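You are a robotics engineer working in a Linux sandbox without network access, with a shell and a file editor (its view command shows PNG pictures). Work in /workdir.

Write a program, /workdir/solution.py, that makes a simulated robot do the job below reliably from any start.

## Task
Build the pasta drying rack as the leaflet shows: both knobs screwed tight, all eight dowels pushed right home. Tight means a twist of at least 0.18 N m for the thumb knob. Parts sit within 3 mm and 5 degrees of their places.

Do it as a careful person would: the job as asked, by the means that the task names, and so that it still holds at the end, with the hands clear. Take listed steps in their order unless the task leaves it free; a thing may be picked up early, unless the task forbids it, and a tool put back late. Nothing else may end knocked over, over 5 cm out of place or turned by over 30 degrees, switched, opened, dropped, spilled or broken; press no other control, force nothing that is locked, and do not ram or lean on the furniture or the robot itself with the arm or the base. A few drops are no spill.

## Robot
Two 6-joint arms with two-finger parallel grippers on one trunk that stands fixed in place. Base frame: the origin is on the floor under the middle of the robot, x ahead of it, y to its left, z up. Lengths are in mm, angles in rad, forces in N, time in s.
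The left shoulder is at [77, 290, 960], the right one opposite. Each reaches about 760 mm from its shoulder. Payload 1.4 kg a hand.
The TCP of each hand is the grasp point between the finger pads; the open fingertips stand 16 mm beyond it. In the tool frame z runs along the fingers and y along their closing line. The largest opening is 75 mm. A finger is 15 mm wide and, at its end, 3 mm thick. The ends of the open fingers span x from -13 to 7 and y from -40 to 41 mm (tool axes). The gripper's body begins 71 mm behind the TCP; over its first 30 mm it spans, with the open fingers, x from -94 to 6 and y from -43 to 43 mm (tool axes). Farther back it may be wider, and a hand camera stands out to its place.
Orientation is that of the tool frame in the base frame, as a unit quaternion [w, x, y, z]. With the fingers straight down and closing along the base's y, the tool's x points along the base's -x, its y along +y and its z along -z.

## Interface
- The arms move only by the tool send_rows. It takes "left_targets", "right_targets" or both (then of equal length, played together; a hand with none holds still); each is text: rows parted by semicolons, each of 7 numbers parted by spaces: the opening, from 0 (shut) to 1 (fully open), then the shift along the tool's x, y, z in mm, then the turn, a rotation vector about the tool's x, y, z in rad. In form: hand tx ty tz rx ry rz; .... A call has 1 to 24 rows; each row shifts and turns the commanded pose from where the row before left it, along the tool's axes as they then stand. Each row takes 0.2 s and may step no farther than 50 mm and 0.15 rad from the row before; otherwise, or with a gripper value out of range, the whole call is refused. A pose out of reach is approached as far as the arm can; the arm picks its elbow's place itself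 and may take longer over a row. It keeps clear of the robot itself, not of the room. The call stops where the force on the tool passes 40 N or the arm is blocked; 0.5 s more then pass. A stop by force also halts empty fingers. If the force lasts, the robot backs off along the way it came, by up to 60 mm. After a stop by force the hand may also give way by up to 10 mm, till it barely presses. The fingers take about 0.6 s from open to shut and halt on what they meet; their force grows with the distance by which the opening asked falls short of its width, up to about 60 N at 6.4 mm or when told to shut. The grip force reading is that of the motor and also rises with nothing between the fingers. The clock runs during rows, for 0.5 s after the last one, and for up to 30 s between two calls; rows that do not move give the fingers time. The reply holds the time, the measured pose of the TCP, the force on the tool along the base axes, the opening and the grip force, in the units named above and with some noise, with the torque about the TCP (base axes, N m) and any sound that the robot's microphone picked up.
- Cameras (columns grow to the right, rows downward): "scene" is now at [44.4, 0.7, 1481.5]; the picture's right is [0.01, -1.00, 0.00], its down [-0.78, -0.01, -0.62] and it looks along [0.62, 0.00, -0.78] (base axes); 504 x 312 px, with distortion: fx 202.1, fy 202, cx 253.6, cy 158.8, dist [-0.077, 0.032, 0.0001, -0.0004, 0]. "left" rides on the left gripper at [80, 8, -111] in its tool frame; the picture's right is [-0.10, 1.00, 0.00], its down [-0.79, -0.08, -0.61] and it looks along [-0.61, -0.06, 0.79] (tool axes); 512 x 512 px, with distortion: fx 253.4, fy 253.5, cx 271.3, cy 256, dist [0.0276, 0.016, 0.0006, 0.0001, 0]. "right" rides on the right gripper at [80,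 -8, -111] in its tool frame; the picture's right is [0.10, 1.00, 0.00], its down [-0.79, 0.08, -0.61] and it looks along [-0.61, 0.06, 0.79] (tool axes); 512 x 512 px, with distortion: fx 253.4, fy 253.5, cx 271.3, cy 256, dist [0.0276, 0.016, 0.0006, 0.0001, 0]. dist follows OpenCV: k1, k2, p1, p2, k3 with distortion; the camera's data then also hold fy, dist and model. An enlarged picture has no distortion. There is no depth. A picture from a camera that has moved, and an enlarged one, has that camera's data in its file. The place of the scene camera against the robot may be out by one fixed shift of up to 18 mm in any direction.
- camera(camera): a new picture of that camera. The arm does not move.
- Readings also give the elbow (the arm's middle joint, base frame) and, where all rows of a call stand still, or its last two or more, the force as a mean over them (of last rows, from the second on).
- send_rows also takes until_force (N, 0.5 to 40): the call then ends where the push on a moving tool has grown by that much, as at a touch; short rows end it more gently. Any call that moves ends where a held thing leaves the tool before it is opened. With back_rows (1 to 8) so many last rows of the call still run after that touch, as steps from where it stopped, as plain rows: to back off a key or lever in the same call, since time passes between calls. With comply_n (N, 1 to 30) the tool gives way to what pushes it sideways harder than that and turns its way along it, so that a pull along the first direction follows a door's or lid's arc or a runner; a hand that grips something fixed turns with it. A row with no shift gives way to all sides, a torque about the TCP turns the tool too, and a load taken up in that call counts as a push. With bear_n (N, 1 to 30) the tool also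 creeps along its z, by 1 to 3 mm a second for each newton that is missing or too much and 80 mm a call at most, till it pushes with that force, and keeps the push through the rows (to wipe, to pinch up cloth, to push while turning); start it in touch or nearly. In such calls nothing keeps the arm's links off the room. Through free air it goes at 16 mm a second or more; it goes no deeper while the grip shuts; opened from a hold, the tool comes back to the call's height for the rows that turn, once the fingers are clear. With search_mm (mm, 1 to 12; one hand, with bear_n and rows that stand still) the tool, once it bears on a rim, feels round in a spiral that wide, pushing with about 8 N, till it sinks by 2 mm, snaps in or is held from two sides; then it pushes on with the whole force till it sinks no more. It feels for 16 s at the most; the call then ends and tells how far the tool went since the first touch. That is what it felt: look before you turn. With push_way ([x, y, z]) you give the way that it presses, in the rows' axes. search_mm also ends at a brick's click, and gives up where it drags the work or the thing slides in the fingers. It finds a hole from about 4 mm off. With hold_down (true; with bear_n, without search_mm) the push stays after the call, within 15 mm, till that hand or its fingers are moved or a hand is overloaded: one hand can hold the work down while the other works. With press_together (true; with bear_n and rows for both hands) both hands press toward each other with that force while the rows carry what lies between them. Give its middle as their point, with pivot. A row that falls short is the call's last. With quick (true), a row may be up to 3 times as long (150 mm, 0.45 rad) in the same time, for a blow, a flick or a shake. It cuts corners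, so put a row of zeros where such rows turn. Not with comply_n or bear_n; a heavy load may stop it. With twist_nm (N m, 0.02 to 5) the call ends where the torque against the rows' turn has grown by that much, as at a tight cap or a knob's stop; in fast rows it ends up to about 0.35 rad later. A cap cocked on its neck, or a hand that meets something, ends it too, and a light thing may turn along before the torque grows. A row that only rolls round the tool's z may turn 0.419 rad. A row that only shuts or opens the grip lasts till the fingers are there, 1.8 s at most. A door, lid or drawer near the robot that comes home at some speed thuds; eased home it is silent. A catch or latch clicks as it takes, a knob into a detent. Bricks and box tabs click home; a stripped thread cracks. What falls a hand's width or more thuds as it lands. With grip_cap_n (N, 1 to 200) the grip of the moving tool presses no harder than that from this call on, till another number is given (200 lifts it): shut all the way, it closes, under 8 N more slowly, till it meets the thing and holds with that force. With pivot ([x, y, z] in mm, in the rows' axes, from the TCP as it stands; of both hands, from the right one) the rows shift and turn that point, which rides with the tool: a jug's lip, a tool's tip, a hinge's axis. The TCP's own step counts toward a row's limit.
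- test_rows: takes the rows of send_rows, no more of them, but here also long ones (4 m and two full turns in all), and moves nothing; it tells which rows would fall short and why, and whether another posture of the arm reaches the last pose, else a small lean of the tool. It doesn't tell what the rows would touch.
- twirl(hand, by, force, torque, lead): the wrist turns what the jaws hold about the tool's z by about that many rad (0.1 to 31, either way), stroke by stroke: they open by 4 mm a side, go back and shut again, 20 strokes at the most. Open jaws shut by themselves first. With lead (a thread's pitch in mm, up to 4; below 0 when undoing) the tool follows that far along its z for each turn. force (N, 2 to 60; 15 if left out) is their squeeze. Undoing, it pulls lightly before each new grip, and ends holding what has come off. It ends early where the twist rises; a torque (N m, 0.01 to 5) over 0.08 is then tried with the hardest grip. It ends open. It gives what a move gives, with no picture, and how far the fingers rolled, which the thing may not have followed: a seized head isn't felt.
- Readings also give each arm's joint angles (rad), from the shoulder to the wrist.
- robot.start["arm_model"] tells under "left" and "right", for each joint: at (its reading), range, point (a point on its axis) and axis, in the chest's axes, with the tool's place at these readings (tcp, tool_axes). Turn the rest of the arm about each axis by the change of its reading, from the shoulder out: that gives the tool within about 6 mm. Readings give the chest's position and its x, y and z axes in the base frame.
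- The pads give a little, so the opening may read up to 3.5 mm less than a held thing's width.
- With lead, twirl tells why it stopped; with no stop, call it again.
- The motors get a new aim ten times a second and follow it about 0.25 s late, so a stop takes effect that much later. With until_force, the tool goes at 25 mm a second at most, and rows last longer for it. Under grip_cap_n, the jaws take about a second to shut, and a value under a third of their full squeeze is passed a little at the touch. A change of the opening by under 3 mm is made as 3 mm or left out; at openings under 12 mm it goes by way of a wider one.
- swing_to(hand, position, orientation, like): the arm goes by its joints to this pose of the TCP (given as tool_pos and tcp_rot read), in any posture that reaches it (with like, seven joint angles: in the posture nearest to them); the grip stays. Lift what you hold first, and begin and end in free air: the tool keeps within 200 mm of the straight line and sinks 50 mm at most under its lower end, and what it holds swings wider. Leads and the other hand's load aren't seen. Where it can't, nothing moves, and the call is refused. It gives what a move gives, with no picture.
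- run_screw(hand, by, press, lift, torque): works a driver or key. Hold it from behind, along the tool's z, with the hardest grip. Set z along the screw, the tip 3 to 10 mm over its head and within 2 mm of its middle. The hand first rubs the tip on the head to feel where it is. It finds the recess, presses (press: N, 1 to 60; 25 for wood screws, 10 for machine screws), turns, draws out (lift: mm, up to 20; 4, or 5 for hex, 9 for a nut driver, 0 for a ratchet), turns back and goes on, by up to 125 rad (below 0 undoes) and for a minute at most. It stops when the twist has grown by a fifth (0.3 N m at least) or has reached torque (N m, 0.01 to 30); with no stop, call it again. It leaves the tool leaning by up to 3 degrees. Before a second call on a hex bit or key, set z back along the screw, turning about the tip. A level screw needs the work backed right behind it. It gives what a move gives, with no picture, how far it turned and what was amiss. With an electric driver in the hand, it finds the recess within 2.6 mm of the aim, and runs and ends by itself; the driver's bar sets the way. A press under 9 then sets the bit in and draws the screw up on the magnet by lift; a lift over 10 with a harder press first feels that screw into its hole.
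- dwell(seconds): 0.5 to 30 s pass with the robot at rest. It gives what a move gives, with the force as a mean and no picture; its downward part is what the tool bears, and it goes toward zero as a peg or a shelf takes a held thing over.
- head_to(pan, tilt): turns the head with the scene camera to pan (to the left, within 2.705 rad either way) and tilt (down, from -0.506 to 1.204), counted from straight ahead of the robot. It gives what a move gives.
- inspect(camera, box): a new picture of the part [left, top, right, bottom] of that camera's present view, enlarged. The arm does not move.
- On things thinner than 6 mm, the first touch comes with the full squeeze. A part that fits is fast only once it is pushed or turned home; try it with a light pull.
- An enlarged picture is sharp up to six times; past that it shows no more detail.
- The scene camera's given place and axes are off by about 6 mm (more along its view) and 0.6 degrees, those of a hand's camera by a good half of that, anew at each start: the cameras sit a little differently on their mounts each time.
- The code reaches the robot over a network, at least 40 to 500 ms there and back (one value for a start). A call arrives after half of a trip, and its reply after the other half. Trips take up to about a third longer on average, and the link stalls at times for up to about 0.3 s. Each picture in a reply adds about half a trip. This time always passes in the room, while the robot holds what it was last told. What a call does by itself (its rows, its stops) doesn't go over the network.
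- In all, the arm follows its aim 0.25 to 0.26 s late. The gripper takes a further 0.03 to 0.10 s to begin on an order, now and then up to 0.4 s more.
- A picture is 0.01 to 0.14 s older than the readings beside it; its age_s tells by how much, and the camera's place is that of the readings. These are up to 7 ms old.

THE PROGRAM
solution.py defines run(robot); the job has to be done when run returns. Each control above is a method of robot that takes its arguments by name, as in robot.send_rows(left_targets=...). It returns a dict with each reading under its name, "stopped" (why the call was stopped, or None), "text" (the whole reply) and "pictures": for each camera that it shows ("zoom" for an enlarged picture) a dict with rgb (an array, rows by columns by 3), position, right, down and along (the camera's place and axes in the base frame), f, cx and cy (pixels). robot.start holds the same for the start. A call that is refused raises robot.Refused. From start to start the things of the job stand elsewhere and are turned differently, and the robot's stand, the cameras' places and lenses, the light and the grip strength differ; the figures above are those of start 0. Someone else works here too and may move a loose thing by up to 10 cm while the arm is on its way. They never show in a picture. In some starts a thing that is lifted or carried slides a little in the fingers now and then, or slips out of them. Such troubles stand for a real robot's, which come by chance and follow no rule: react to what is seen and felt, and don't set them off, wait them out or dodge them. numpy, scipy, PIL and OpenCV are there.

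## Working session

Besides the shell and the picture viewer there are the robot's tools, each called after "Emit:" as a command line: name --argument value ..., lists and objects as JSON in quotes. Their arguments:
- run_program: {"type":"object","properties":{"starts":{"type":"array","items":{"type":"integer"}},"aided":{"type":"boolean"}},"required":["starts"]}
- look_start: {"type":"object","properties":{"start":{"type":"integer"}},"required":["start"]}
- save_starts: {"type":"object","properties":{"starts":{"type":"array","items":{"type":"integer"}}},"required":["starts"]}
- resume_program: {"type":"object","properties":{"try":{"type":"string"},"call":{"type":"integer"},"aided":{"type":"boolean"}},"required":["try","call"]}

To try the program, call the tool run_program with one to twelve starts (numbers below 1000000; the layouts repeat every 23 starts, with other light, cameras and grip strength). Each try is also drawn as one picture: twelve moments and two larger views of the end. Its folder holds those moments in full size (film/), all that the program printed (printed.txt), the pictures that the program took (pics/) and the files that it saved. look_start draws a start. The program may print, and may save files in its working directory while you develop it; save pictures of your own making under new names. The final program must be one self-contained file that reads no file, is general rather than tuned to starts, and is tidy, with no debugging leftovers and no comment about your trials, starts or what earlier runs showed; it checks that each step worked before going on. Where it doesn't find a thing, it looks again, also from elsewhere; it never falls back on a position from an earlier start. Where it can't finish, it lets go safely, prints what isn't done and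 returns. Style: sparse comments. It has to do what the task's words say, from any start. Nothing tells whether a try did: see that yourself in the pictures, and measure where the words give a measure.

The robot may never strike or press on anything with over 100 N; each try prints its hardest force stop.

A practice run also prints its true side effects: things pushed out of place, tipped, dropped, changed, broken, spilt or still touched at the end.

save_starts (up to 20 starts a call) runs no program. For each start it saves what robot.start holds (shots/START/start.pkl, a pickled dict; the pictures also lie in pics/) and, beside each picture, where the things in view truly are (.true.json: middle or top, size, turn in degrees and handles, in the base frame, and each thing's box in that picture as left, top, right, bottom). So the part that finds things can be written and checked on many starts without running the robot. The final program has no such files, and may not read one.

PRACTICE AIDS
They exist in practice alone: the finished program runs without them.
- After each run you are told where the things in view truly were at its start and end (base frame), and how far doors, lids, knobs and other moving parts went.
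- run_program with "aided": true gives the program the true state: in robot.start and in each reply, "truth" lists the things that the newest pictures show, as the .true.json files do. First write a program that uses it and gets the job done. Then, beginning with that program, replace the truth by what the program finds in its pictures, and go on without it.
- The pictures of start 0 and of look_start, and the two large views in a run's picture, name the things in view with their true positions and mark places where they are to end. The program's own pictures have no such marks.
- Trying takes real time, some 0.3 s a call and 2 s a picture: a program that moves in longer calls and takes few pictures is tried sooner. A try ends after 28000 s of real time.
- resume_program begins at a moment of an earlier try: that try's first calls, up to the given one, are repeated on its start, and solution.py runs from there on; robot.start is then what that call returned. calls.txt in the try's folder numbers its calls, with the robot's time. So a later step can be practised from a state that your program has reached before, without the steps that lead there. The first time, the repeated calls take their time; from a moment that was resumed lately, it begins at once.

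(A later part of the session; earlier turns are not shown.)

```bash
cd /workdir; wc -l src/*; ls dev
```

```text
      0 src/__pycache__
    142 src/a_geometry.py
    264 src/b_shapes.py
    102 src/c_picture.py
    326 src/d_model.py
    211 src/e_fit.py
    121 src/f_find.py
    266 src/g_motion.py
    265 src/h_scene.py
    307 src/i_hand.py
    207 src/j_feed.py
    394 src/k_build.py
     89 src/l_run.py
   2694 total
__pycache__
audit.sh
brief.sh
build.py
byc.py
cal0.py
cal1.py
cal2.py
cal3.py
cal_006_start1.pkl
dbg.py
driver.txt
driver_drop.txt
ed.py
exp.py
fingers.py
fr1.py
fr2.py
kin.py
knobs.sh
lat.py
lat2.py
mock.py
mocks.sh
mont.py
plot.py
reach.py
rect.py
show.py
stock.py
vis0.pywc: src/__pycache__: Is a directory
```

```bash
cd /workdir; cat src/k_*
```

```text
from j_feed import *

POST_SEAT = FOOT[2] / 2 - TENON
BEAM_SEAT = shift(0, 0, POST_SEAT + POST_TOP + BEAM[2] / 2)
BEST_PLACE = np.array([415.0, 0.0])
FIRM_TWIST, BEARING_DOWN = 0.33, 3.5

POST_GRIPS = [(abs(pitch - 35) / 300, pose(tool_axes(0, pitch * DEG), (-3, 0, 142))) for pitch in (35, 27, 18, 8)]
BEAM_GRIPS = [(abs(pitch - 52) / 300 + abs(x + 5) / 300, pose(tool_axes(0, pitch * DEG), (x, 0, 6)))
              for pitch in (52, 46, 40, 58, 64) for x in (-5, -25, 15, 35)]
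KNOB_GRIPS = [(abs(pitch - 50) / 400, corner_at(tool_axes(0, pitch * DEG), EZ * 3)) for pitch in (50, 44, 38, 56)]
DOWEL_GRIPS = [(abs(pitch - 75) / 300 + (10 - deep) / 60, corner_at(tool_axes(0, pitch * DEG), -EZ * deep))
               for pitch in (75, 65, 85) for deep in (10, 3.5)]
NUDGE_GRIPS = {"beam": np.array([pose(tool_axes(0, pitch * DEG), (-108, 0, 4)) for pitch in (20, 30, 40, 50, 60)]),
               "dowel": np.array([turned(EX, roll) @ corner_at(tool_axes(0, pitch * DEG), (-50, 0, -10))
                                  for roll in range(-50, 51, 10) for pitch in range(35, 86, 10)])}


class Builder(Handler):
    """The steps of the leaflet."""

    def __init__(self, robot):
        super().__init__(robot)
        self.seats, self.holds, self.wound, self.offsets, self.askew, self.nudges = {}, {}, {}, {}, [], Counter()
        self.tight, self.unconfirmed, self.looked_over = {}, set(), False
        self.feed = self.engaged = None

    def bring(self, bodies, grips, base, seats, ways=()):
        """Takes up a loose one of the bodies for one of the (cost, seat) choices; returns its feed."""
        bodies = [body for body in bodies if not body.fitted]
        shape = bodies[0].shape
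        ways = [shift(-shape.way * out) for out in (shape.depth + HOVER, shape.depth, 0)] + list(ways)
        for arm in (self.left, self.right):
            if arm.held and arm.held.name != bodies[0].name:
                self.lay_down(arm)
            elif arm.held:
                bodies = [arm.held]
        for _ in range(8):
            goals = [(cost, [base.pose() @ seat @ X for X in ways]) for cost, seat in seats]
            choice, holder = self.plan(bodies, grips, goals), self.holder(bodies)
            try:
                if choice:
                    arm, body, symmetry, grip, k = choice
                    print('   plan', arm.side, body.name, body.point(), grip[:3, 3], grip[:3, 2], k)
                    body.relabel(symmetry)
                    if not holder:
                        self.take(arm, body, grip)
                    self.feed = Feed(self, arm, base, seats[k][1], ways)
                    return self.feed
                if not any(self.deliveries(arm, bodies[0], grips, goals) for arm in (self.left, self.right)):
                    raise Trouble(f"no hand can reach the place of the {bodies[0].name}")
                if holder:
                    self.regrip(holder, grips, goals)
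                else:
                    self.fetch(bodies, grips, goals)
            except Moved:
                continue
        raise Trouble(f"the {bodies[0].name} could not be taken in a way that suits its place")

    def leave(self, feed):
        """Counts a part as sitting in its seat, until a look tells otherwise."""
        arm, body, out = feed.arm, feed.body, min(feed.distance(), feed.shape.depth)
        self.holds[body], self.seats[body] = (arm, inv(body.value)), feed.seat
        self.feed = arm.held = None
        body.fitted, self.looked_over = True, False
        self.seat(body, feed.base, out * (out > 2))
        if body not in self.knobs:
            self.unconfirmed.add(body)

    def let_go(self, feed):
        self.leave(feed)
        self.draw_back(feed.arm, feed.shape.opening)

    def slipped(self, arm, body):
        """A post may have been caught by its stud, and a part that was over its seat may have fallen into it."""
        feed, stud = self.feed, shift(0, 0, (POST_TOP + STUD_TOP) / 2)
        if body in self.posts and arm.width > 2:
            body.correct(np.r_[EZ * (inv(body.value) - stud)[2, 3], 0, 0, 0])
            body.loosen(spread((2, 2, 9), 3), body.pose() @ stud)
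            arm.grasp = arm.width
        elif not feed or feed.body is not body or np.linalg.norm(feed.miss()[0]) > body.shape.depth + HOVER + 15:
            super().slipped(arm, body)
        else:
            self.engaged = arm, body.shape.opening
            if body in self.knobs:
                arm.held = None
                body.place(self.board, inv(self.board.pose()) @ feed.goal(), spread(1, 1))
            else:
                self.leave(feed)

    def standing_out(self, body, views=None):
        """Measures how far a fitted part is from home; None if it is not to be seen there."""
        way = body.shape.way
        if views is None:
            views = self.pictures(apply(body.pose(), body.shape.corners), None, 30)
            self.find_rack(views, body)

        def guess(out):
            self.seat(body, body.parent, out)
            body.loosen(spread(np.abs(way) * 1.2, 0))

        guesses = [lambda out=out: guess(out) for out in np.arange(0, body.shape.depth + 1, 3)]
        agree = agreement(self.world.fit_best(views, [body], guesses, 0.12, judge=lambda: self.world.support(views, body, way)))
        out = -(apply(inv(self.seats[body]) @ body.value, body.shape.pivot) - body.shape.pivot) @ way
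        print('   standing out', body.name, round(out, 2), round(agree, 2), round(self.world.support(views, body, way), 2))
        if agree > (0.55 if body in self.dowels else 0.65 if out < 4 else 0.78):
            return out
        self.seat(body, body.parent)
        return None

    def confirm(self, body):
        """Makes sure that a part is home, and takes hold of it for another push if it is not."""
        arm, grip = self.holds[body]
        self.draw_near(arm, body, grip)
        for limit in (2.0, 2.2, 2.6):
            out = self.standing_out(body)
            if out is None:
                self.park_both()
                out = self.standing_out(body)
            if out is None:
                self.lose(body)
                raise Trouble(f"the {body.name} has left its place")
            if out < limit:
                break
            base = body.parent
            try:
                self.take(arm, body, grip, 0)
            except Missing:
                self.lose(body)
                raise
            body.fitted = False
            self.feed = Feed(self, arm, base, self.seats[body])
            self.feed.look()
            self.feed.press_home()
            self.let_go(self.feed)
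        else:
            raise Trouble(f"the {body.name} does not stay home")
        self.unconfirmed.remove(body)
        if body not in self.dowels:
            body.pin(np.zeros(3), EZ, self.seats[body][2, 3], 0.1)
        for post in self.posts if body is self.beam else ():
            self.seats[post] = inv(BEAM_SEAT) @ self.seats[post]
            self.seat(post, self.beam)

    def look_over(self):
        """A last look at the whole rack, with the hands clear."""
        self.park_both()
        self.reseat()
        views = self.pictures(np.vstack([apply(body.pose(), body.shape.corners) for body in self.rack()]), [self.world.head], 15)
        for side in (1, -1):
            views += self.pictures([self.beam.point(x, side * y, 0) for x in (-110, 110) for y in (-25, 160)], [self.world.head], 10)
        if agreement(self.find_rack(views, scales=(1, 10, 40))) < 0.55:
            raise Trouble("the rack is not where it should be")
        for dowel in self.dowels:
            out = self.standing_out(dowel, views)
            if out is None or out > 2:
                self.unconfirmed.add(dowel)
        self.offsets = {body: (inv(self.seats[body]) @ body.value)[1, 3] for body in [self.beam] + self.dowels}
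        print('   askew', np.array(list(self.offsets.values())).round(1))
        self.askew = [body for body, offset in self.offsets.items()
                      if abs(offset) > (1.5 if body is self.beam else 1.0) + 0.25 * self.nudges[body]]
        self.looked_over = True

    def straighten(self, body):
        """Pushes a part that has swung sideways in its seat back in line, with one finger."""
        shape, side = body.shape, np.sign(self.offsets[body])
        self.askew.remove(body)
        self.nudges[body] += 1
        line = lambda: body.parent.pose() @ self.seats[body] @ shape.settled(0)
        grips, opening, options = shift(0, -2 * side, 0) @ NUDGE_GRIPS[body.name], shape.opening + 5, []
        for arm in (self.left, self.right):
            Q, margin = arm.ik(line() @ grips)
            merit = np.minimum(self.room(arm, ignore=[body], width=opening, alone=True).clearance(Q) / 40, ease(margin))
            options.append((merit.max(), arm, grips[merit.argmax()]))
        merit, arm, grip = max(options, key=lambda option: option[0])
        print('   straighten', arm.side, body.name, self.seats[body][:2, 3], side, round(merit, 2), grip[:3, 2])
        if merit < 0.03:
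            return
        self.looked_over = False
        self.go(arm, self.stand_off(arm, line() @ grip, opening), opening)
        self.find_rack(self.pictures(apply(self.beam.pose(), self.beam.shape.corners), [arm.camera, self.world.head], 60))
        self.engaged = arm, opening
        self.reach_in(arm, line() @ grip)
        self.find_rack(self.pictures(apply(self.beam.pose(), self.beam.shape.corners), [arm.camera], 60))
        toward = np.sign(side * grip[1, 1])
        middle = apply(inv(arm.pose()) @ line(), apply(grip, (0, 0, 8)) * (1, 0, 0))[1]
        print('   nudge', round(toward * middle, 2))
        self.grip(arm, shape.width + max(2 * toward * middle, 1.0))
        self.engaged = None
        self.draw_back(arm, opening)

    def better_place(self, arm, seat):
        """Where the arms can work best on the rack, among the places to which the held post can slide the foot."""
        start, (lo, hi) = self.foot.pose(), self.foot.shape.boxes[0]
        others = np.vstack([apply(b.pose(), b.shape.balls()[:, :3]) for b in self.world.bodies
                            if b.known and b.parent is self.board and b is not self.foot])
        apart = lambda X: box_distance(others, X, lo, hi).min()
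        cost = lambda X: np.linalg.norm((X[:2, 3] - BEST_PLACE) * (1, 0.6)) + 0.12 * np.linalg.norm(gap(start, X)[0]) \
            + 3 * abs(heading(X) / DEG) + 0.15 * max(48 - apart(X), 0) ** 2
        targets = [flat(start[:3, 3] + (dx, dy, 0), heading(start) * keep)
                   for dx in range(-220, 61, 10) for dy in range(-140, 141, 10) for keep in (0, 0.3, 0.6, 1)]
        targets = [X for X in targets if self.inside(inv(self.board.pose()) @ X)[0] > 70]
        room = self.room(arm, ignore=self.rack() + [arm.held], alone=True)
        for target in sorted(targets, key=cost):
            path = [between(start, target, t) for t in np.linspace(0, 1, 12)]
            Q, margin = arm.ik(np.array([self.hand_for(arm, arm.held, X @ seat) for X in path]))
            if min(map(apart, path)) > min(apart(start) - 2, 20) and margin.min() > 0.03 and room.clearance(Q).min() > 8:
                return target
        return start

    def slide_foot(self, feed):
        arm, post, seat = feed.arm, feed.body, feed.seat
        start, target, trim = self.foot.pose(), self.better_place(arm, seat), np.zeros(4)
        d, w = gap(start, target)
        if np.linalg.norm(d) < 15 and abs(w[2]) < 4 * DEG:
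            return
        self.park(self.other(arm))
        count = int(max(np.linalg.norm(d) / 20, abs(w[2]) / 0.1)) + 1
        for k in range(1, count + 4):
            wanted = between(start, target, min(k / count, 1)) @ seat
            X = shift(trim[:3]) @ wanted @ flat((0, 0, 0), trim[3])
            pull = unit(d) * 1.2 * (k <= count)
            self.play(arm, self.steps(arm.aim, self.aim_for(arm, self.hand_for(arm, post, X), [(pull, post.point())]), 5, 0.03))
            self.find_held(arm, self.pictures(apply(post.pose(), post.shape.corners), [arm.camera], 25), (CREEPS, SLID))
            miss, turn = gap(post.pose(), wanted)
            trim += 0.4 * np.r_[miss[:2], 0, turn[2]]
            now = inv(self.board.pose()) @ post.pose() @ inv(seat)
            self.foot.place(self.board, flat(np.r_[now[:2, 3], FOOT[2] / 2], heading(now)), spread((2, 2, 0.1), (0.06, 0.06, 2)))
            if np.linalg.norm(miss) > 15:
                break
        feed.trim[:], feed.out = 0, 0.0
        with suppress(Trouble):
            feed.look(wide=True)
        if feed.distance() > 2:
            feed.press_home()

    def set_post(self):
        taken = [self.seats[post][0, 3] for post in self.posts if post.fitted]
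        seats = [(0.03 * (x < 0) + 0.02 * abs(quarter), shift(x, 0, POST_SEAT) @ turned(EZ, 90 * quarter))
                 for x in (POST_SPAN, -POST_SPAN) if x not in taken for quarter in (-1, 0, 1)]
        feed = self.bring(self.posts, POST_GRIPS, self.foot, seats)
        feed.arrive((80, 18, 240), (50, 42, 240))
        feed.enter()
        feed.press_home()
        if feed.distance() < 2 and feed.arm.width > Post.width / 2:
            self.slide_foot(feed)
        self.let_go(feed)

    def set_beam(self):
        feed = self.bring([self.beam], BEAM_GRIPS, self.foot, [(0, BEAM_SEAT)])
        feed.arrive((75, -8, 270), (35, -5, 270))
        feed.enter()
        feed.press_home()
        self.let_go(feed)

    def start_knob(self, post):
        """Sets a knob on a stud and turns it till it holds against a pull."""
        seats = [(0, shift(0, 0, STUD_TOP) @ X) for X in Knob.symmetries]
        feed = self.bring(self.knobs, KNOB_GRIPS, post, seats, [turned(EZ, -25), turned(EZ, -50)])
        arm, knob = feed.arm, feed.body
        self.wound[knob] = 0.0
        feed.arrive((30, 12, 240), (90, 12, 240))
        for _ in range(5):
            feed.line_up()
            feed.approach(-4.0, 1.5, 0.0, 7.0)
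            feed.look()
            print('   knob rests', feed.distance(), feed.aside())
            if np.linalg.norm(feed.aside()) > 2.5 + 2 * feed.doubt():
                continue
            top, X = feed.mouths()[0], shift(feed.aside()) @ arm.pose()
            swing = np.array([turn_about(top, -EZ * a * DEG) @ X for a in range(6, 67, 6)])
            Q, margin = arm.ik(swing)
            free = (margin > 0.03) & (self.room(arm, ignore=[knob]).clearance(Q) > 1)
            swing = swing[:max(np.r_[free, False].argmin(), 4)]
            self.play(arm, [self.aim_for(arm, Y, [(-EZ * 2, top)]) for Y in swing] + [self.aim_for(arm, swing[-1])])
            print('   turned', len(swing) * 6)
            if feed.holds_fast():
                self.wound[knob] = len(swing) * 6 * DEG
                self.let_go(feed)
                return
        raise Trouble("the knob would not take the thread")

    def knob_hand(self, knob, yaw, pitch):
        return corner_at(tool_axes(yaw, pitch), knob.point() + EZ * 4)

    def widest_swing(self, knob):
        """The best (arm, pitch, first heading, last heading) for strokes round a knob."""
        yaws, swings = np.arange(150, -151, -3) * DEG, []
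        for arm in (self.left, self.right):
            room = self.room(arm, ignore=[knob], width=knob.shape.opening, alone=True)
            for pitch in np.array([40, 35, 45, 30, 50]) * DEG:
                good = np.ones(len(yaws), bool)
                for dip, least in ((0, 0.06), (4 * DEG, -1)):
                    Q, margin = arm.ik(np.array([self.knob_hand(knob, yaw, pitch - dip) for yaw in yaws]))
                    good &= (margin > least) & (room.clearance(Q) > 2)
                ends = np.flatnonzero(np.diff(np.r_[0, good, 0])).reshape(-1, 2)
                for first, last in ends:
                    spare = max(last - first - 32, 0) // 2
                    swings.append((last - first - 2 * spare + 0.1 * spare - abs(pitch / DEG - 40) * 0.15, arm, pitch,
                                   yaws[first + spare], yaws[last - 1 - spare]))
        if not swings or max(s[0] for s in swings) < 6:
            raise Trouble("no hand can turn the knob")
        return max(swings, key=lambda swing: swing[0])[1:]

    def look_at_knob(self, arm, knob):
        """Finds the knob and the rack, which may have turned along with it; returns the gap under the knob."""
        views = self.pictures([knob.point() + EZ * 25, knob.point() - EZ * 35], [arm.camera], 30)

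        def admit(scale, turn):
            knob.loosen(spread((0.05, 0.05, 0.3), 0))
            self.foot.loosen(NUDGED * scale)
            self.foot.loosen(spread(0, (0, 0, turn)), flat(knob.point()))

        report = self.world.fit_best(views, self.rack(), [lambda: admit(2, 0), lambda: admit(20, 0), lambda: admit(20, 7)])
        if report.get(knob, (0, 0))[0] < 0.4 or agreement(report) < 0.55:
            raise Trouble("the knob is not where it should be")
        return knob.value[2, 3] - POST_TOP - BEAM[2]

    def twist(self, arm, X):
        """The hand's twist on a knob, by the motors' torque and by how far the wrist trails the pose X."""
        return (self.reply[arm.side + "_moment"][2] - gap(arm.read_pose, self.aim_for(arm, X))[1][2] / DEG * 0.26) / 2

    def screw_down(self, knob):
        arm, pitch, first, last = self.widest_swing(knob)
        print('   swing', arm.side, pitch / DEG, first / DEG, last / DEG)
        hand, opening = lambda yaw: self.knob_hand(knob, yaw, pitch), knob.shape.opening - 4
        yaws, trim, twists = np.linspace(first, last, int((first - last) / 0.12) + 2), np.zeros(3), []
        self.park(self.other(arm))
        self.go(arm, self.stand_off(arm, hand(first), opening), opening)
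        self.look_at_knob(arm, knob)
        self.line(arm, hand(first), 10)
        self.engaged = arm, opening
        for stroke in range(150):
            self.settle(arm, hand(first), 3.0)
            to_go = THREAD_TURNS - self.wound[knob] / (2 * np.pi)
            if stroke % 2 == 0 or to_go < 1.5:
                seen = self.look_at_knob(arm, knob)
                trim += 0.4 * gap(arm.pose(), hand(first))[0]
                print('   stroke', stroke, 'to go', round(to_go, 2), 'gap', round(seen, 2), 'trim', trim)
            if to_go < -2:
                break
            if min(to_go, seen) - (first - last) / (2 * np.pi) > 0.4 and not twists:
                self.grip(arm, 0, [self.aim_for(arm, hand(yaw)) for yaw in yaws[1:]])
            elif twist := self.feel_for_stop(arm, knob, hand, first, last, twists):
                if seen > 2.5:
                    raise Trouble("the knob binds before it is down")
                self.engaged, self.tight[knob] = None, twist
                self.draw_back(arm, opening)
                return
            if arm.width < knob.shape.width - 6:
                raise Trouble("the fingers missed the knob")
            self.wound[knob] += first - last
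            knob.value[2, 3] -= (first - last) / (2 * np.pi)
            self.grip(arm, opening, [self.aim_for(arm, shift(trim + EZ * 4 * (k > 1)) @ hand(yaws[k])) for k in range(len(yaws) - 1)[::-1]])
        raise Trouble("the knob does not get tight")

    def feel_for_stop(self, arm, knob, hand, first, last, twists):
        """One stroke in small steps. Returns the twist once it has risen firmly over that of free running, else 0.

        The hand bears down, so that the rack does not turn along on the board.
        """
        self.grip(arm, 0)
        yaw, rise, tight = first, np.zeros(1), False
        while yaw > last + 0.01 and not tight:
            yaw = max(yaw - (3.5 if rise[-1] > 0.08 or yaw == first else 8) * DEG, last)
            self.play(arm, self.steps(arm.aim, self.aim_for(arm, hand(yaw), [(-EZ * BEARING_DOWN, knob.point())]), 12))
            twists.append(self.twist(arm, hand(yaw)))
            free = np.clip(np.percentile(twists, 35), 0.03, 0.22) if len(twists) > 5 else 0.12
            rise = np.array(twists[-8:]) - free
            print('      yaw %.0f twist %.2f free %.2f' % (yaw / DEG, twists[-1], free), self.reply[arm.side + "_moment"][2], self.force(arm))
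            tight = rise[-1] > FIRM_TWIST and (rise > 0.2).sum() > 1 or (rise > 0.2).sum() > 5
        self.line(arm, hand(yaw + 1.5 * DEG * tight), 12)
        return rise.max() * tight

    def set_knob(self, post):
        if not any(knob.parent is post for knob in self.knobs):
            self.start_knob(post)
        self.screw_down(next(knob for knob in self.knobs if knob.parent is post))

    def dowel_seat(self, x, side, roll=0):
        return flat((x, side * (BEAM[1] / 2 - HOLE_DEPTH + DOWEL_HALF), 0), -side * np.pi / 2) @ turned(EX, roll)

    def set_dowel(self, x, side):
        seats = [(abs(roll) / 1500, self.dowel_seat(x, side, roll)) for roll in range(-70, 71, 10)]
        near = [dowel for dowel in self.dowels if (inv(self.foot.pose()) @ dowel.pose())[1, 3] * side > 0 and dowel.known and not dowel.fitted]
        self.reseat()
        feed = self.bring(near or self.dowels, DOWEL_GRIPS, self.beam, seats)
        feed.body.relabel(inv(feed.seat) @ self.dowel_seat(x, side))
        feed.seat = self.dowel_seat(x, side)
        self.park(self.other(feed.arm))
        feed.arrive()
        feed.enter(0)
        feed.press_home()
        self.let_go(feed)
```

```bash
cd /workdir; cat src/l_* src/h_*
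```

```text
from k_build import *

# A picture that shows too little can also end in a numerical error.
SETBACKS = (Trouble, ValueError, LookupError, cv2.error)


class Job(Builder):
    def prepare(self):
        self.park_both()
        self.find_work_board()
        self.list_parts()
        self.take_stock(lambda: True)
        for arm in (self.left, self.right):
            self.calibrate(arm)
        self.take_stock(lambda: all(body.known for body in self.parts()))

    def to_do(self):
        """The steps that are left, in the leaflet's order, as (words, method, arguments)."""
        steps = [(f"pushing a {body.name} home", self.confirm, (body,)) for body in self.rack() if body in self.unconfirmed]
        steps += [("a post", self.set_post, ()) for post in self.posts if not post.fitted]
        steps += [("the beam", self.set_beam, ())] * (not self.beam.fitted)
        steps += [("a knob", self.set_knob, (post,)) for post in sorted(self.posts, key=lambda post: -post.value[0, 3])
                  if not any(knob.parent is post for knob in self.tight)]
        filled = [self.seats[dowel][:2, 3] for dowel in self.dowels if dowel.fitted]
        steps += [(f"a dowel from the {words}", self.set_dowel, (x, side)) for words, side in (("left", 1), ("right", -1))
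                  for x in HOLES if not any(at == x and y * side > 0 for at, y in filled)]
        steps += [(f"straightening a {body.name}", self.straighten, (body,)) for body in self.askew]
        return steps + [("a last look", self.look_over, ())] * (not self.looked_over)

    def free_hands(self):
        feed, engaged, self.feed, self.engaged = self.feed, self.engaged, None, None
        if feed is not None and feed.arm.held is feed.body and not feed.back_out():
            self.let_go(feed)
        if engaged is not None:
            self.draw_back(*engaged)

    def recover(self, afresh):
        self.free_hands()
        for arm in (self.left, self.right):
            if afresh and arm.held:
                self.lay_down(arm)
        self.park_both()
        self.reseat()
        self.take_stock(lambda: all(body.known for body in self.parts()))

    def build(self):
        in_a_row = in_all = 0
        while self.to_do():
            try:
                if in_a_row:
                    self.recover(in_a_row == 3)
                if not self.foot.known:
                    raise Trouble("the foot was not found")
                _, step, arguments = self.to_do()[0]
                step(*arguments)
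                in_a_row = 0
            except SETBACKS as trouble:
                print('TROUBLE', repr(trouble))
                in_a_row, in_all = in_a_row + 1, in_all + 1
                if in_a_row > 6 or in_all > 30:
                    raise
        self.park_both()

    def report(self):
        crooked = [body.name for body, offset in self.offsets.items() if abs(offset) > 2.2]
        print("The rack is built; the knobs took", " and ".join(f"{twist:.2f}" for twist in self.tight.values()), "N m.")
        if crooked:
            print("Not done: straightening a", " and a ".join(crooked))

    def stand_down(self):
        """Leaves things as safely as it can."""
        laying_down = [lambda arm=arm: arm.held and self.lay_down(arm) for arm in (self.left, self.right)]
        for action in (self.free_hands, *laying_down, self.park_both):
            try:
                action()
            except SETBACKS as trouble:
                print("While standing down:", trouble)


def run(robot):
    job = Job(robot)
    try:
        job.prepare()
        job.build()
        job.report()
    except SETBACKS as trouble:
        left = [words for words, _, _ in job.to_do()] if job.board else ["the whole rack"]
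        print(f"Stopped because {trouble}. Not done: {', '.join(left) or 'moving the hands clear'}.")
        job.stand_down()
from g_motion import *

ON_BOARD = spread((5, 5, 0.15), (0.06, 0.06, 3))
PROPPED = spread((5, 5, 5), (5, 5, 3))
JOSTLED = spread((1.5, 1.5, 0), (0, 0, 1))
NUDGED = spread((0.15, 0.15, 0), (0, 0, 0.08))
SHOVED = spread((8, 8, 1), (0.5, 0.5, 5))
RAISED = spread(6, 2)
TILTED = spread(8, 7)


class Scene(Driver):
    """Finds the parts and learns the errors of the arms and cameras."""

    def cameras(self):
        return [self.left.camera, self.right.camera, self.world.head]

    def parts(self):
        return [self.foot, self.beam] + self.posts + self.dowels + self.knobs

    def rack(self):
        return [body for body in self.parts() if body.carried_by(self.foot)]

    def frame(self):
        return [body for body in self.rack() if body not in self.dowels]

    def wobble(self, body, scale):
        body.loosen(spread(*body.shape.play) * scale, body.pose() @ shift(body.shape.pivot))

    def seat(self, body, parent, out=0.0):
        """Takes a part to be so far short of its seat, within its play."""
        body.place(parent, self.seats[body] @ body.shape.settled(out), np.zeros(6))
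        self.wobble(body, 1 + out / 4)

    def reseat(self):
        """Forgets the errors that the fitted parts have gathered against each other."""
        for body in self.rack():
            if body.fitted and body not in self.knobs:
                self.seat(body, body.parent)

    def find_rack(self, views, without=None, scales=(1, 10)):
        """Fits the rack's frame, which may have been shifted or swayed."""
        def admit(scale):
            self.foot.loosen(NUDGED * scale)
            if self.beam.fitted and self.beam is not without:
                self.wobble(self.beam, 0.6 * np.sqrt(scale))

        bodies = [body for body in self.frame() if not body.carried_by(without or self.world.head)]
        return self.world.fit_best(views, bodies, [lambda s=s: admit(s) for s in scales])

    def park(self, arm):
        s = -arm.sign
        X = pose(tool_axes(-s * 10 * DEG, 70 * DEG), (270, s * 480, 1000))
        if np.linalg.norm(gap(arm.pose(), X)[0]) > 15:
            self.travel(arm, X)
            self.resync(arm)

    def park_both(self):
        try:
            self.park(self.left)
        except Trouble:
            self.park(self.right)
            self.park(self.left)
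        self.park(self.right)

    def overview(self):
        """Enlarged pictures from the head that together cover the work area."""
        B = self.board.pose()
        tiles = [corners((near, y - 180, 0), (far, y + 180, 0)) for near, far in ((-280, 60), (0, 330)) for y in (-340, 0, 340)]
        return [v for v in (self.view(self.world.head, apply(B, tile), 5) for tile in tiles) if v]

    def find_work_board(self):
        for pan, tilt in ((0.0, 0.95), (0.3, 0.95), (-0.3, 0.95), (0.0, 0.7), (0.0, 1.15)):
            self.call("head_to", pan=pan, tilt=tilt)
            picture = self.frames["scene"] = self.call("camera", camera="scene")["pictures"]["scene"]
            if self.world.head is None:
                self.world.head = Body(self.world.filter, None, np.eye(4), np.zeros(6), name="scene")
            self.world.head.place(None, camera_pose(picture), spread((11, 11, 14), 0.45))
            view = View(picture, self.world.head)
            cast = colour_cast(view.rgb)
            if cast is None:
                continue
            view.camera.cast = cast
            X = find_board(view)
            if X is not None and view.shows(apply(X, Board().corners), 8).all():
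                self.world.board = self.world.add("board", Board(), None, X, spread(18, (0.02, 0.02, 1.2)))
                self.first_views = self.overview()
                self.world.fit(self.first_views)
                return
        raise Trouble("the work board was not found")

    def list_parts(self):
        def unseen(name, shape, count):
            bodies = [self.world.add(name, shape, self.board, np.eye(4), np.zeros(6)) for _ in range(count)]
            for body in bodies:
                body.known = False
            return bodies

        (self.foot,), (self.beam,) = unseen("foot", Foot(), 1), unseen("beam", Beam(), 1)
        self.posts, self.dowels, self.knobs = unseen("post", Post(), 2), unseen("dowel", Dowel(), 8), unseen("knob", Knob(), 2)

    def inside(self, X):
        """How far a pose on the board lies inside its edge, and the way out over the nearest edge."""
        room = BOARD[:2] / 2 - np.abs(X[:2, 3])
        axis = room.argmin()
        return room[axis], np.eye(3)[axis] * np.sign(X[axis, 3])

    def raised(self, X, up):
        """A place on the board that the head sees in the same spot, but higher."""
        sight = apply(inv(self.board.pose()), self.world.head.point()) - X[:3, 3]
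        return shift(sight / sight[2] * up) @ X

    def lying(self, X, *poses):
        """Guesses (pose on the board, doubt) for a part that is seen at X and lies in one of these ways."""
        levels = [(0, ON_BOARD), (5, PROPPED)] if self.inside(X)[0] > -10 else [(-BOARD[2], ON_BOARD), (-6, PROPPED)]
        if self.foot.known and box_distance(apply(self.board.pose(), X[:3, 3]), self.foot.pose(), *self.foot.shape.boxes[0]) < 60:
            levels += [(FOOT[2], ON_BOARD), (12, PROPPED * 1.4)]
        return [(self.raised(X, up) @ local, sigmas) for up, sigmas in levels for local in poses]

    def rods(self, survey, pattern, count, apart):
        """Likely places of something long and wooden; on a table of the same colour it shows only as a change."""
        return [found for colour in ("wood", "new") for found in survey.search(colour, *pattern, HALF_TURN, count, apart)]

    def beam_guesses(self, X):
        leaning = [(self.raised(X, 10) @ Beam.rest @ turned(EX, roll), spread((5, 5, 4), (8, 2, 3))) for roll in (-30, 30, -60, 60)]
        return self.lying(X, Beam.rest, shift(0, 0, BEAM[1] / 2) @ turned(EX, 90)) + leaning

    def knob_guesses(self, X):
        room, out = self.inside(X)
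        levels = [z for z, possible in ((0, room > -6), (-BOARD[2], room < 6)) if possible]
        if self.foot.known and box_distance(apply(self.board.pose(), X[:3, 3]), self.foot.pose(), *self.foot.shape.boxes[0]) < 20:
            levels.append(FOOT[2])
        flat_ways = [np.eye(4), shift(0, 0, KNOB_H) @ turned(EX, 180)]
        on_side = [flat((0, 0, 15.3), yaw * DEG) @ turned(EY, 90) @ shift(0, 0, -7) for yaw in range(0, 360, 45)]
        guesses = [(self.raised(X, z) @ local, spread((5, 5, 0.15), (0.1, 0.1, 0))) for local in flat_ways for z in levels]
        if -25 < room < 6:
            guesses += [(shift(-EZ * 4) @ X @ turned(np.cross(EZ, out), tilt), spread((4, 4, 2), (5, 5, 0))) for tilt in (25, 40)]
        return guesses + [(self.raised(X, levels[0]) @ local, spread((0.4, 5, 5), (14, 0.3, 0))) for local in on_side]

    def sightings(self, name, survey, count):
        """Likely places of a kind of part, as (score, guesses, what it stands in)."""
        if name == "foot":
            return [(score, self.lying(X, shift(0, 0, FOOT[2] / 2)), None)
                    for score, X in survey.search("red", *slab_pattern(*FOOT), HALF_TURN, count)]
        if name == "beam":
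            found = survey.search("red", *slab_pattern(*BEAM, 9), HALF_TURN, count)
            if self.foot.known:
                on_foot = [self.foot.value @ shift(x, y, 0) for y in (-60, -40, 40, 60) for x in (0, -25, 25, -50, 50)]
                found += [(0.25, self.raised(X @ shift(0, 0, FOOT[2] / 2), -FOOT[2])) for X in on_foot]
            return [(score, self.beam_guesses(X), None) for score, X in found]
        if name == "post":
            standing = survey.search("wood", *POST_PATTERN, count=count, bonus=survey.mean("dark", HOLDER_PATTERN) - 0.5)
            return [(score, [(X @ shift(x, 0, 0), spread((4, 4, 0.1), (0.6, 0.6, 1.4))) for x in (0, -9, 9)], Holder())
                    for score, X in standing] + [(score, self.lying(X, Post.rest, turned(EZ, 180) @ Post.rest), None)
                                                 for score, X in self.rods(survey, slab_pattern(170, 24, 22, 9), count, 25)]
        if name == "dowel":
            return [(score, [(X @ shift(0, 0, DOWEL_REST), spread((5, 5, 0.2), (0, 0.1, 2)))], Rest())
                    if survey.at("plain", REST_PATTERN, X) > 0.4
                    else (score, self.lying(self.raised(X @ shift(0, 0, 9), -9), Dowel.rest), None)
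                    for score, X in self.rods(survey, slab_pattern(150, 12, 15, 8), count, 12)]
        found = survey.search("dark", *KNOB_PATTERN, count=count, apart=14, bonus=0.5 * survey.mean("plain", KNOB_TOP) - 0.3)
        found += survey.search("grey", *UNDERSIDE_PATTERN, count=count, apart=14, bonus=-0.2)
        return [(score, self.knob_guesses(X), None) for score, X in found]

    def close_views(self, X, shape, views):
        """An enlarged picture from the head of a part at X, and those of the views that come from the hands."""
        return self.pictures(apply(X, shape.corners), [self.world.head], 25) + [v for v in views if v.camera is not self.world.head]

    def search_for(self, missing, views):
        survey = Survey(self.world, views, self.first_views)
        for score, guesses, stand in sorted(self.sightings(missing[0].name, survey, len(missing) + 3), key=lambda s: -s[0]):
            if score < 0.25 or not missing:
                break
            body = missing[0]
            X = self.board.pose() @ guesses[0][0]
            if any(np.linalg.norm(b.point(*b.shape.middle) - apply(X, b.shape.middle)) < 11 for b in self.parts() if b.known):
                continue
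            close = self.close_views(X, body.shape, views)
            if stand is not None:
                stand = self.world.add("stand", stand, body, shift(0, 0, -guesses[0][0][2, 3]), np.zeros(6))
            group = self.frame() if body is self.foot else [body]
            report = self.world.fit_best(close, group, [lambda g=g: body.place(self.board, *g) for g in guesses], 2.0, 0.08)
            agree, seen = report.get(body, (0, 0))
            print('   sighting', body.name, round(score, 2), len(guesses), stand is not None, round(agree, 2), int(seen), body.point(), body.pose()[:3, 2])
            body.known = agree > 0.72 and seen > 24
            if body.known:
                missing.pop(0)
            if stand is not None:
                stand.attach(self.board)
                stand.known = body.known

    def take_stock(self, needed):
        """Checks the parts against new pictures and searches for those that are gone, till needed() is true."""
        for arm in (None, self.left, self.right):
            views = self.overview()
            if arm is not None:
                if arm.held or not self.vantage(arm, self.board.point(0, -arm.sign * 120, 0), arm.sign * 25, 55, 430):
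                    continue
                views.append(self.view(arm.camera))
            for body in self.parts():
                if body.known and not body.fitted and body.parent is self.board:
                    group = self.frame() if body is self.foot else [body]
                    changes = [lambda s=s: body.loosen(s, flat(body.point(*body.shape.middle))) for s in (JOSTLED, SHOVED)]
                    close = self.close_views(body.pose(), body.shape, views)
                    report = self.world.fit_best(close, group, changes)
                    if report.get(body, (0, 0))[0] > 0.45:
                        report.update(self.world.fit_along(close, body, 99))
                    agree, seen = report.get(body, (0, 0))
                    body.known = agree > 0.6 or seen < 10
                elif body.fitted and body in self.knobs and self.foot.known:
                    body.loosen(spread((0.3, 0.3, 2), 0))
                    agree, seen = self.world.fit(self.close_views(body.pose(), body.shape, views), [body]).get(body, (0, 0))
                    if agree < 0.4 and seen > 20 and body not in self.tight:
                        self.lose(body)
            for name in ("foot", "beam", "post", "dowel", "knob"):
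                missing = [b for b in self.parts() if b.name == name and not b.known and not b.fitted]
                if missing:
                    self.search_for(missing, views)
            if arm is not None:
                self.park(arm)
            if needed():
                return

    def vantage(self, arm, points, azimuth, elevation, distance=260.0, roll=0.0, keep_off=()):
        """Brings a hand's camera to the clear place nearest to the wish (in degrees and mm) that shows the points."""
        points = np.atleast_2d(points)
        steps = (range(-48, 49, 12), range(-24, 25, 8), (-40, 0, 40, 90, 150), (-40, -20, 0, 20, 40))
        away = np.stack(np.meshgrid(*steps), -1).reshape(-1, 4)
        wish = away[np.argsort(np.linalg.norm(away * (1, 1.3, 0.25, 0.5), axis=1))] + (azimuth, elevation + 90, distance, roll)
        sight = Rotation.from_euler("ZYZ", wish[:, [0, 1, 3]], degrees=True).as_matrix()
        eyes = points.mean(0) - sight[:, :, 2] * wish[:, 2:3]
        X = np.tile(np.eye(4), (len(wish), 1, 1))
        X[:, :3, :3] = sight @ rot(EY * 17 * DEG)
        X[:, :3, 3] = eyes - X[:, :3, :3] @ arm.camera.value[:3, 3]
        Q, margin = arm.ik(X)
        good = np.flatnonzero(margin > 0.08)[:400]
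        if len(good):
            good = good[self.room(arm, keep_off=keep_off).clearance(Q[good]) > 26]
        occluders = self.world.occluders(arm.camera, arm)
        for k in good[:60]:
            if self.world.hidden(eyes[k], points + unit(eyes[k] - points) * 20, occluders).mean() < 0.3:
                self.travel(arm, X[k])
                return True
        return False

    def pictures(self, points, cameras=None, border=25.0):
        """Enlarged pictures of the points from each camera that has a clear view of some of them."""
        points, views = np.atleast_2d(points), []
        for camera in cameras or self.cameras():
            if np.linalg.norm(camera.point() - points.mean(0)) < 480 or camera is self.world.head:
                views.append(self.view(camera, points, border))
        return [view for view in views if view]

    def calibrate(self, arm):
        target = self.board.point(0, -arm.sign * 60, 35)
        for azimuth, elevation, distance, roll in ((20, 50, 400, 0), (70, 30, 330, 45), (-5, 25, 330, -45), (50, 65, 290, -50),
                                                   (15, 55, 290, 60)):
            if self.vantage(arm, target, arm.sign * azimuth, elevation, distance, arm.sign * roll):
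                view = self.view(arm.camera)
                cast = colour_cast(view.rgb)
                if cast is not None and not arm.camera.cast.any():
                    arm.camera.cast = cast
                self.world.fit([view], [arm.fingers], 0.75)
                self.world.fit([view])
        self.park(arm)
```

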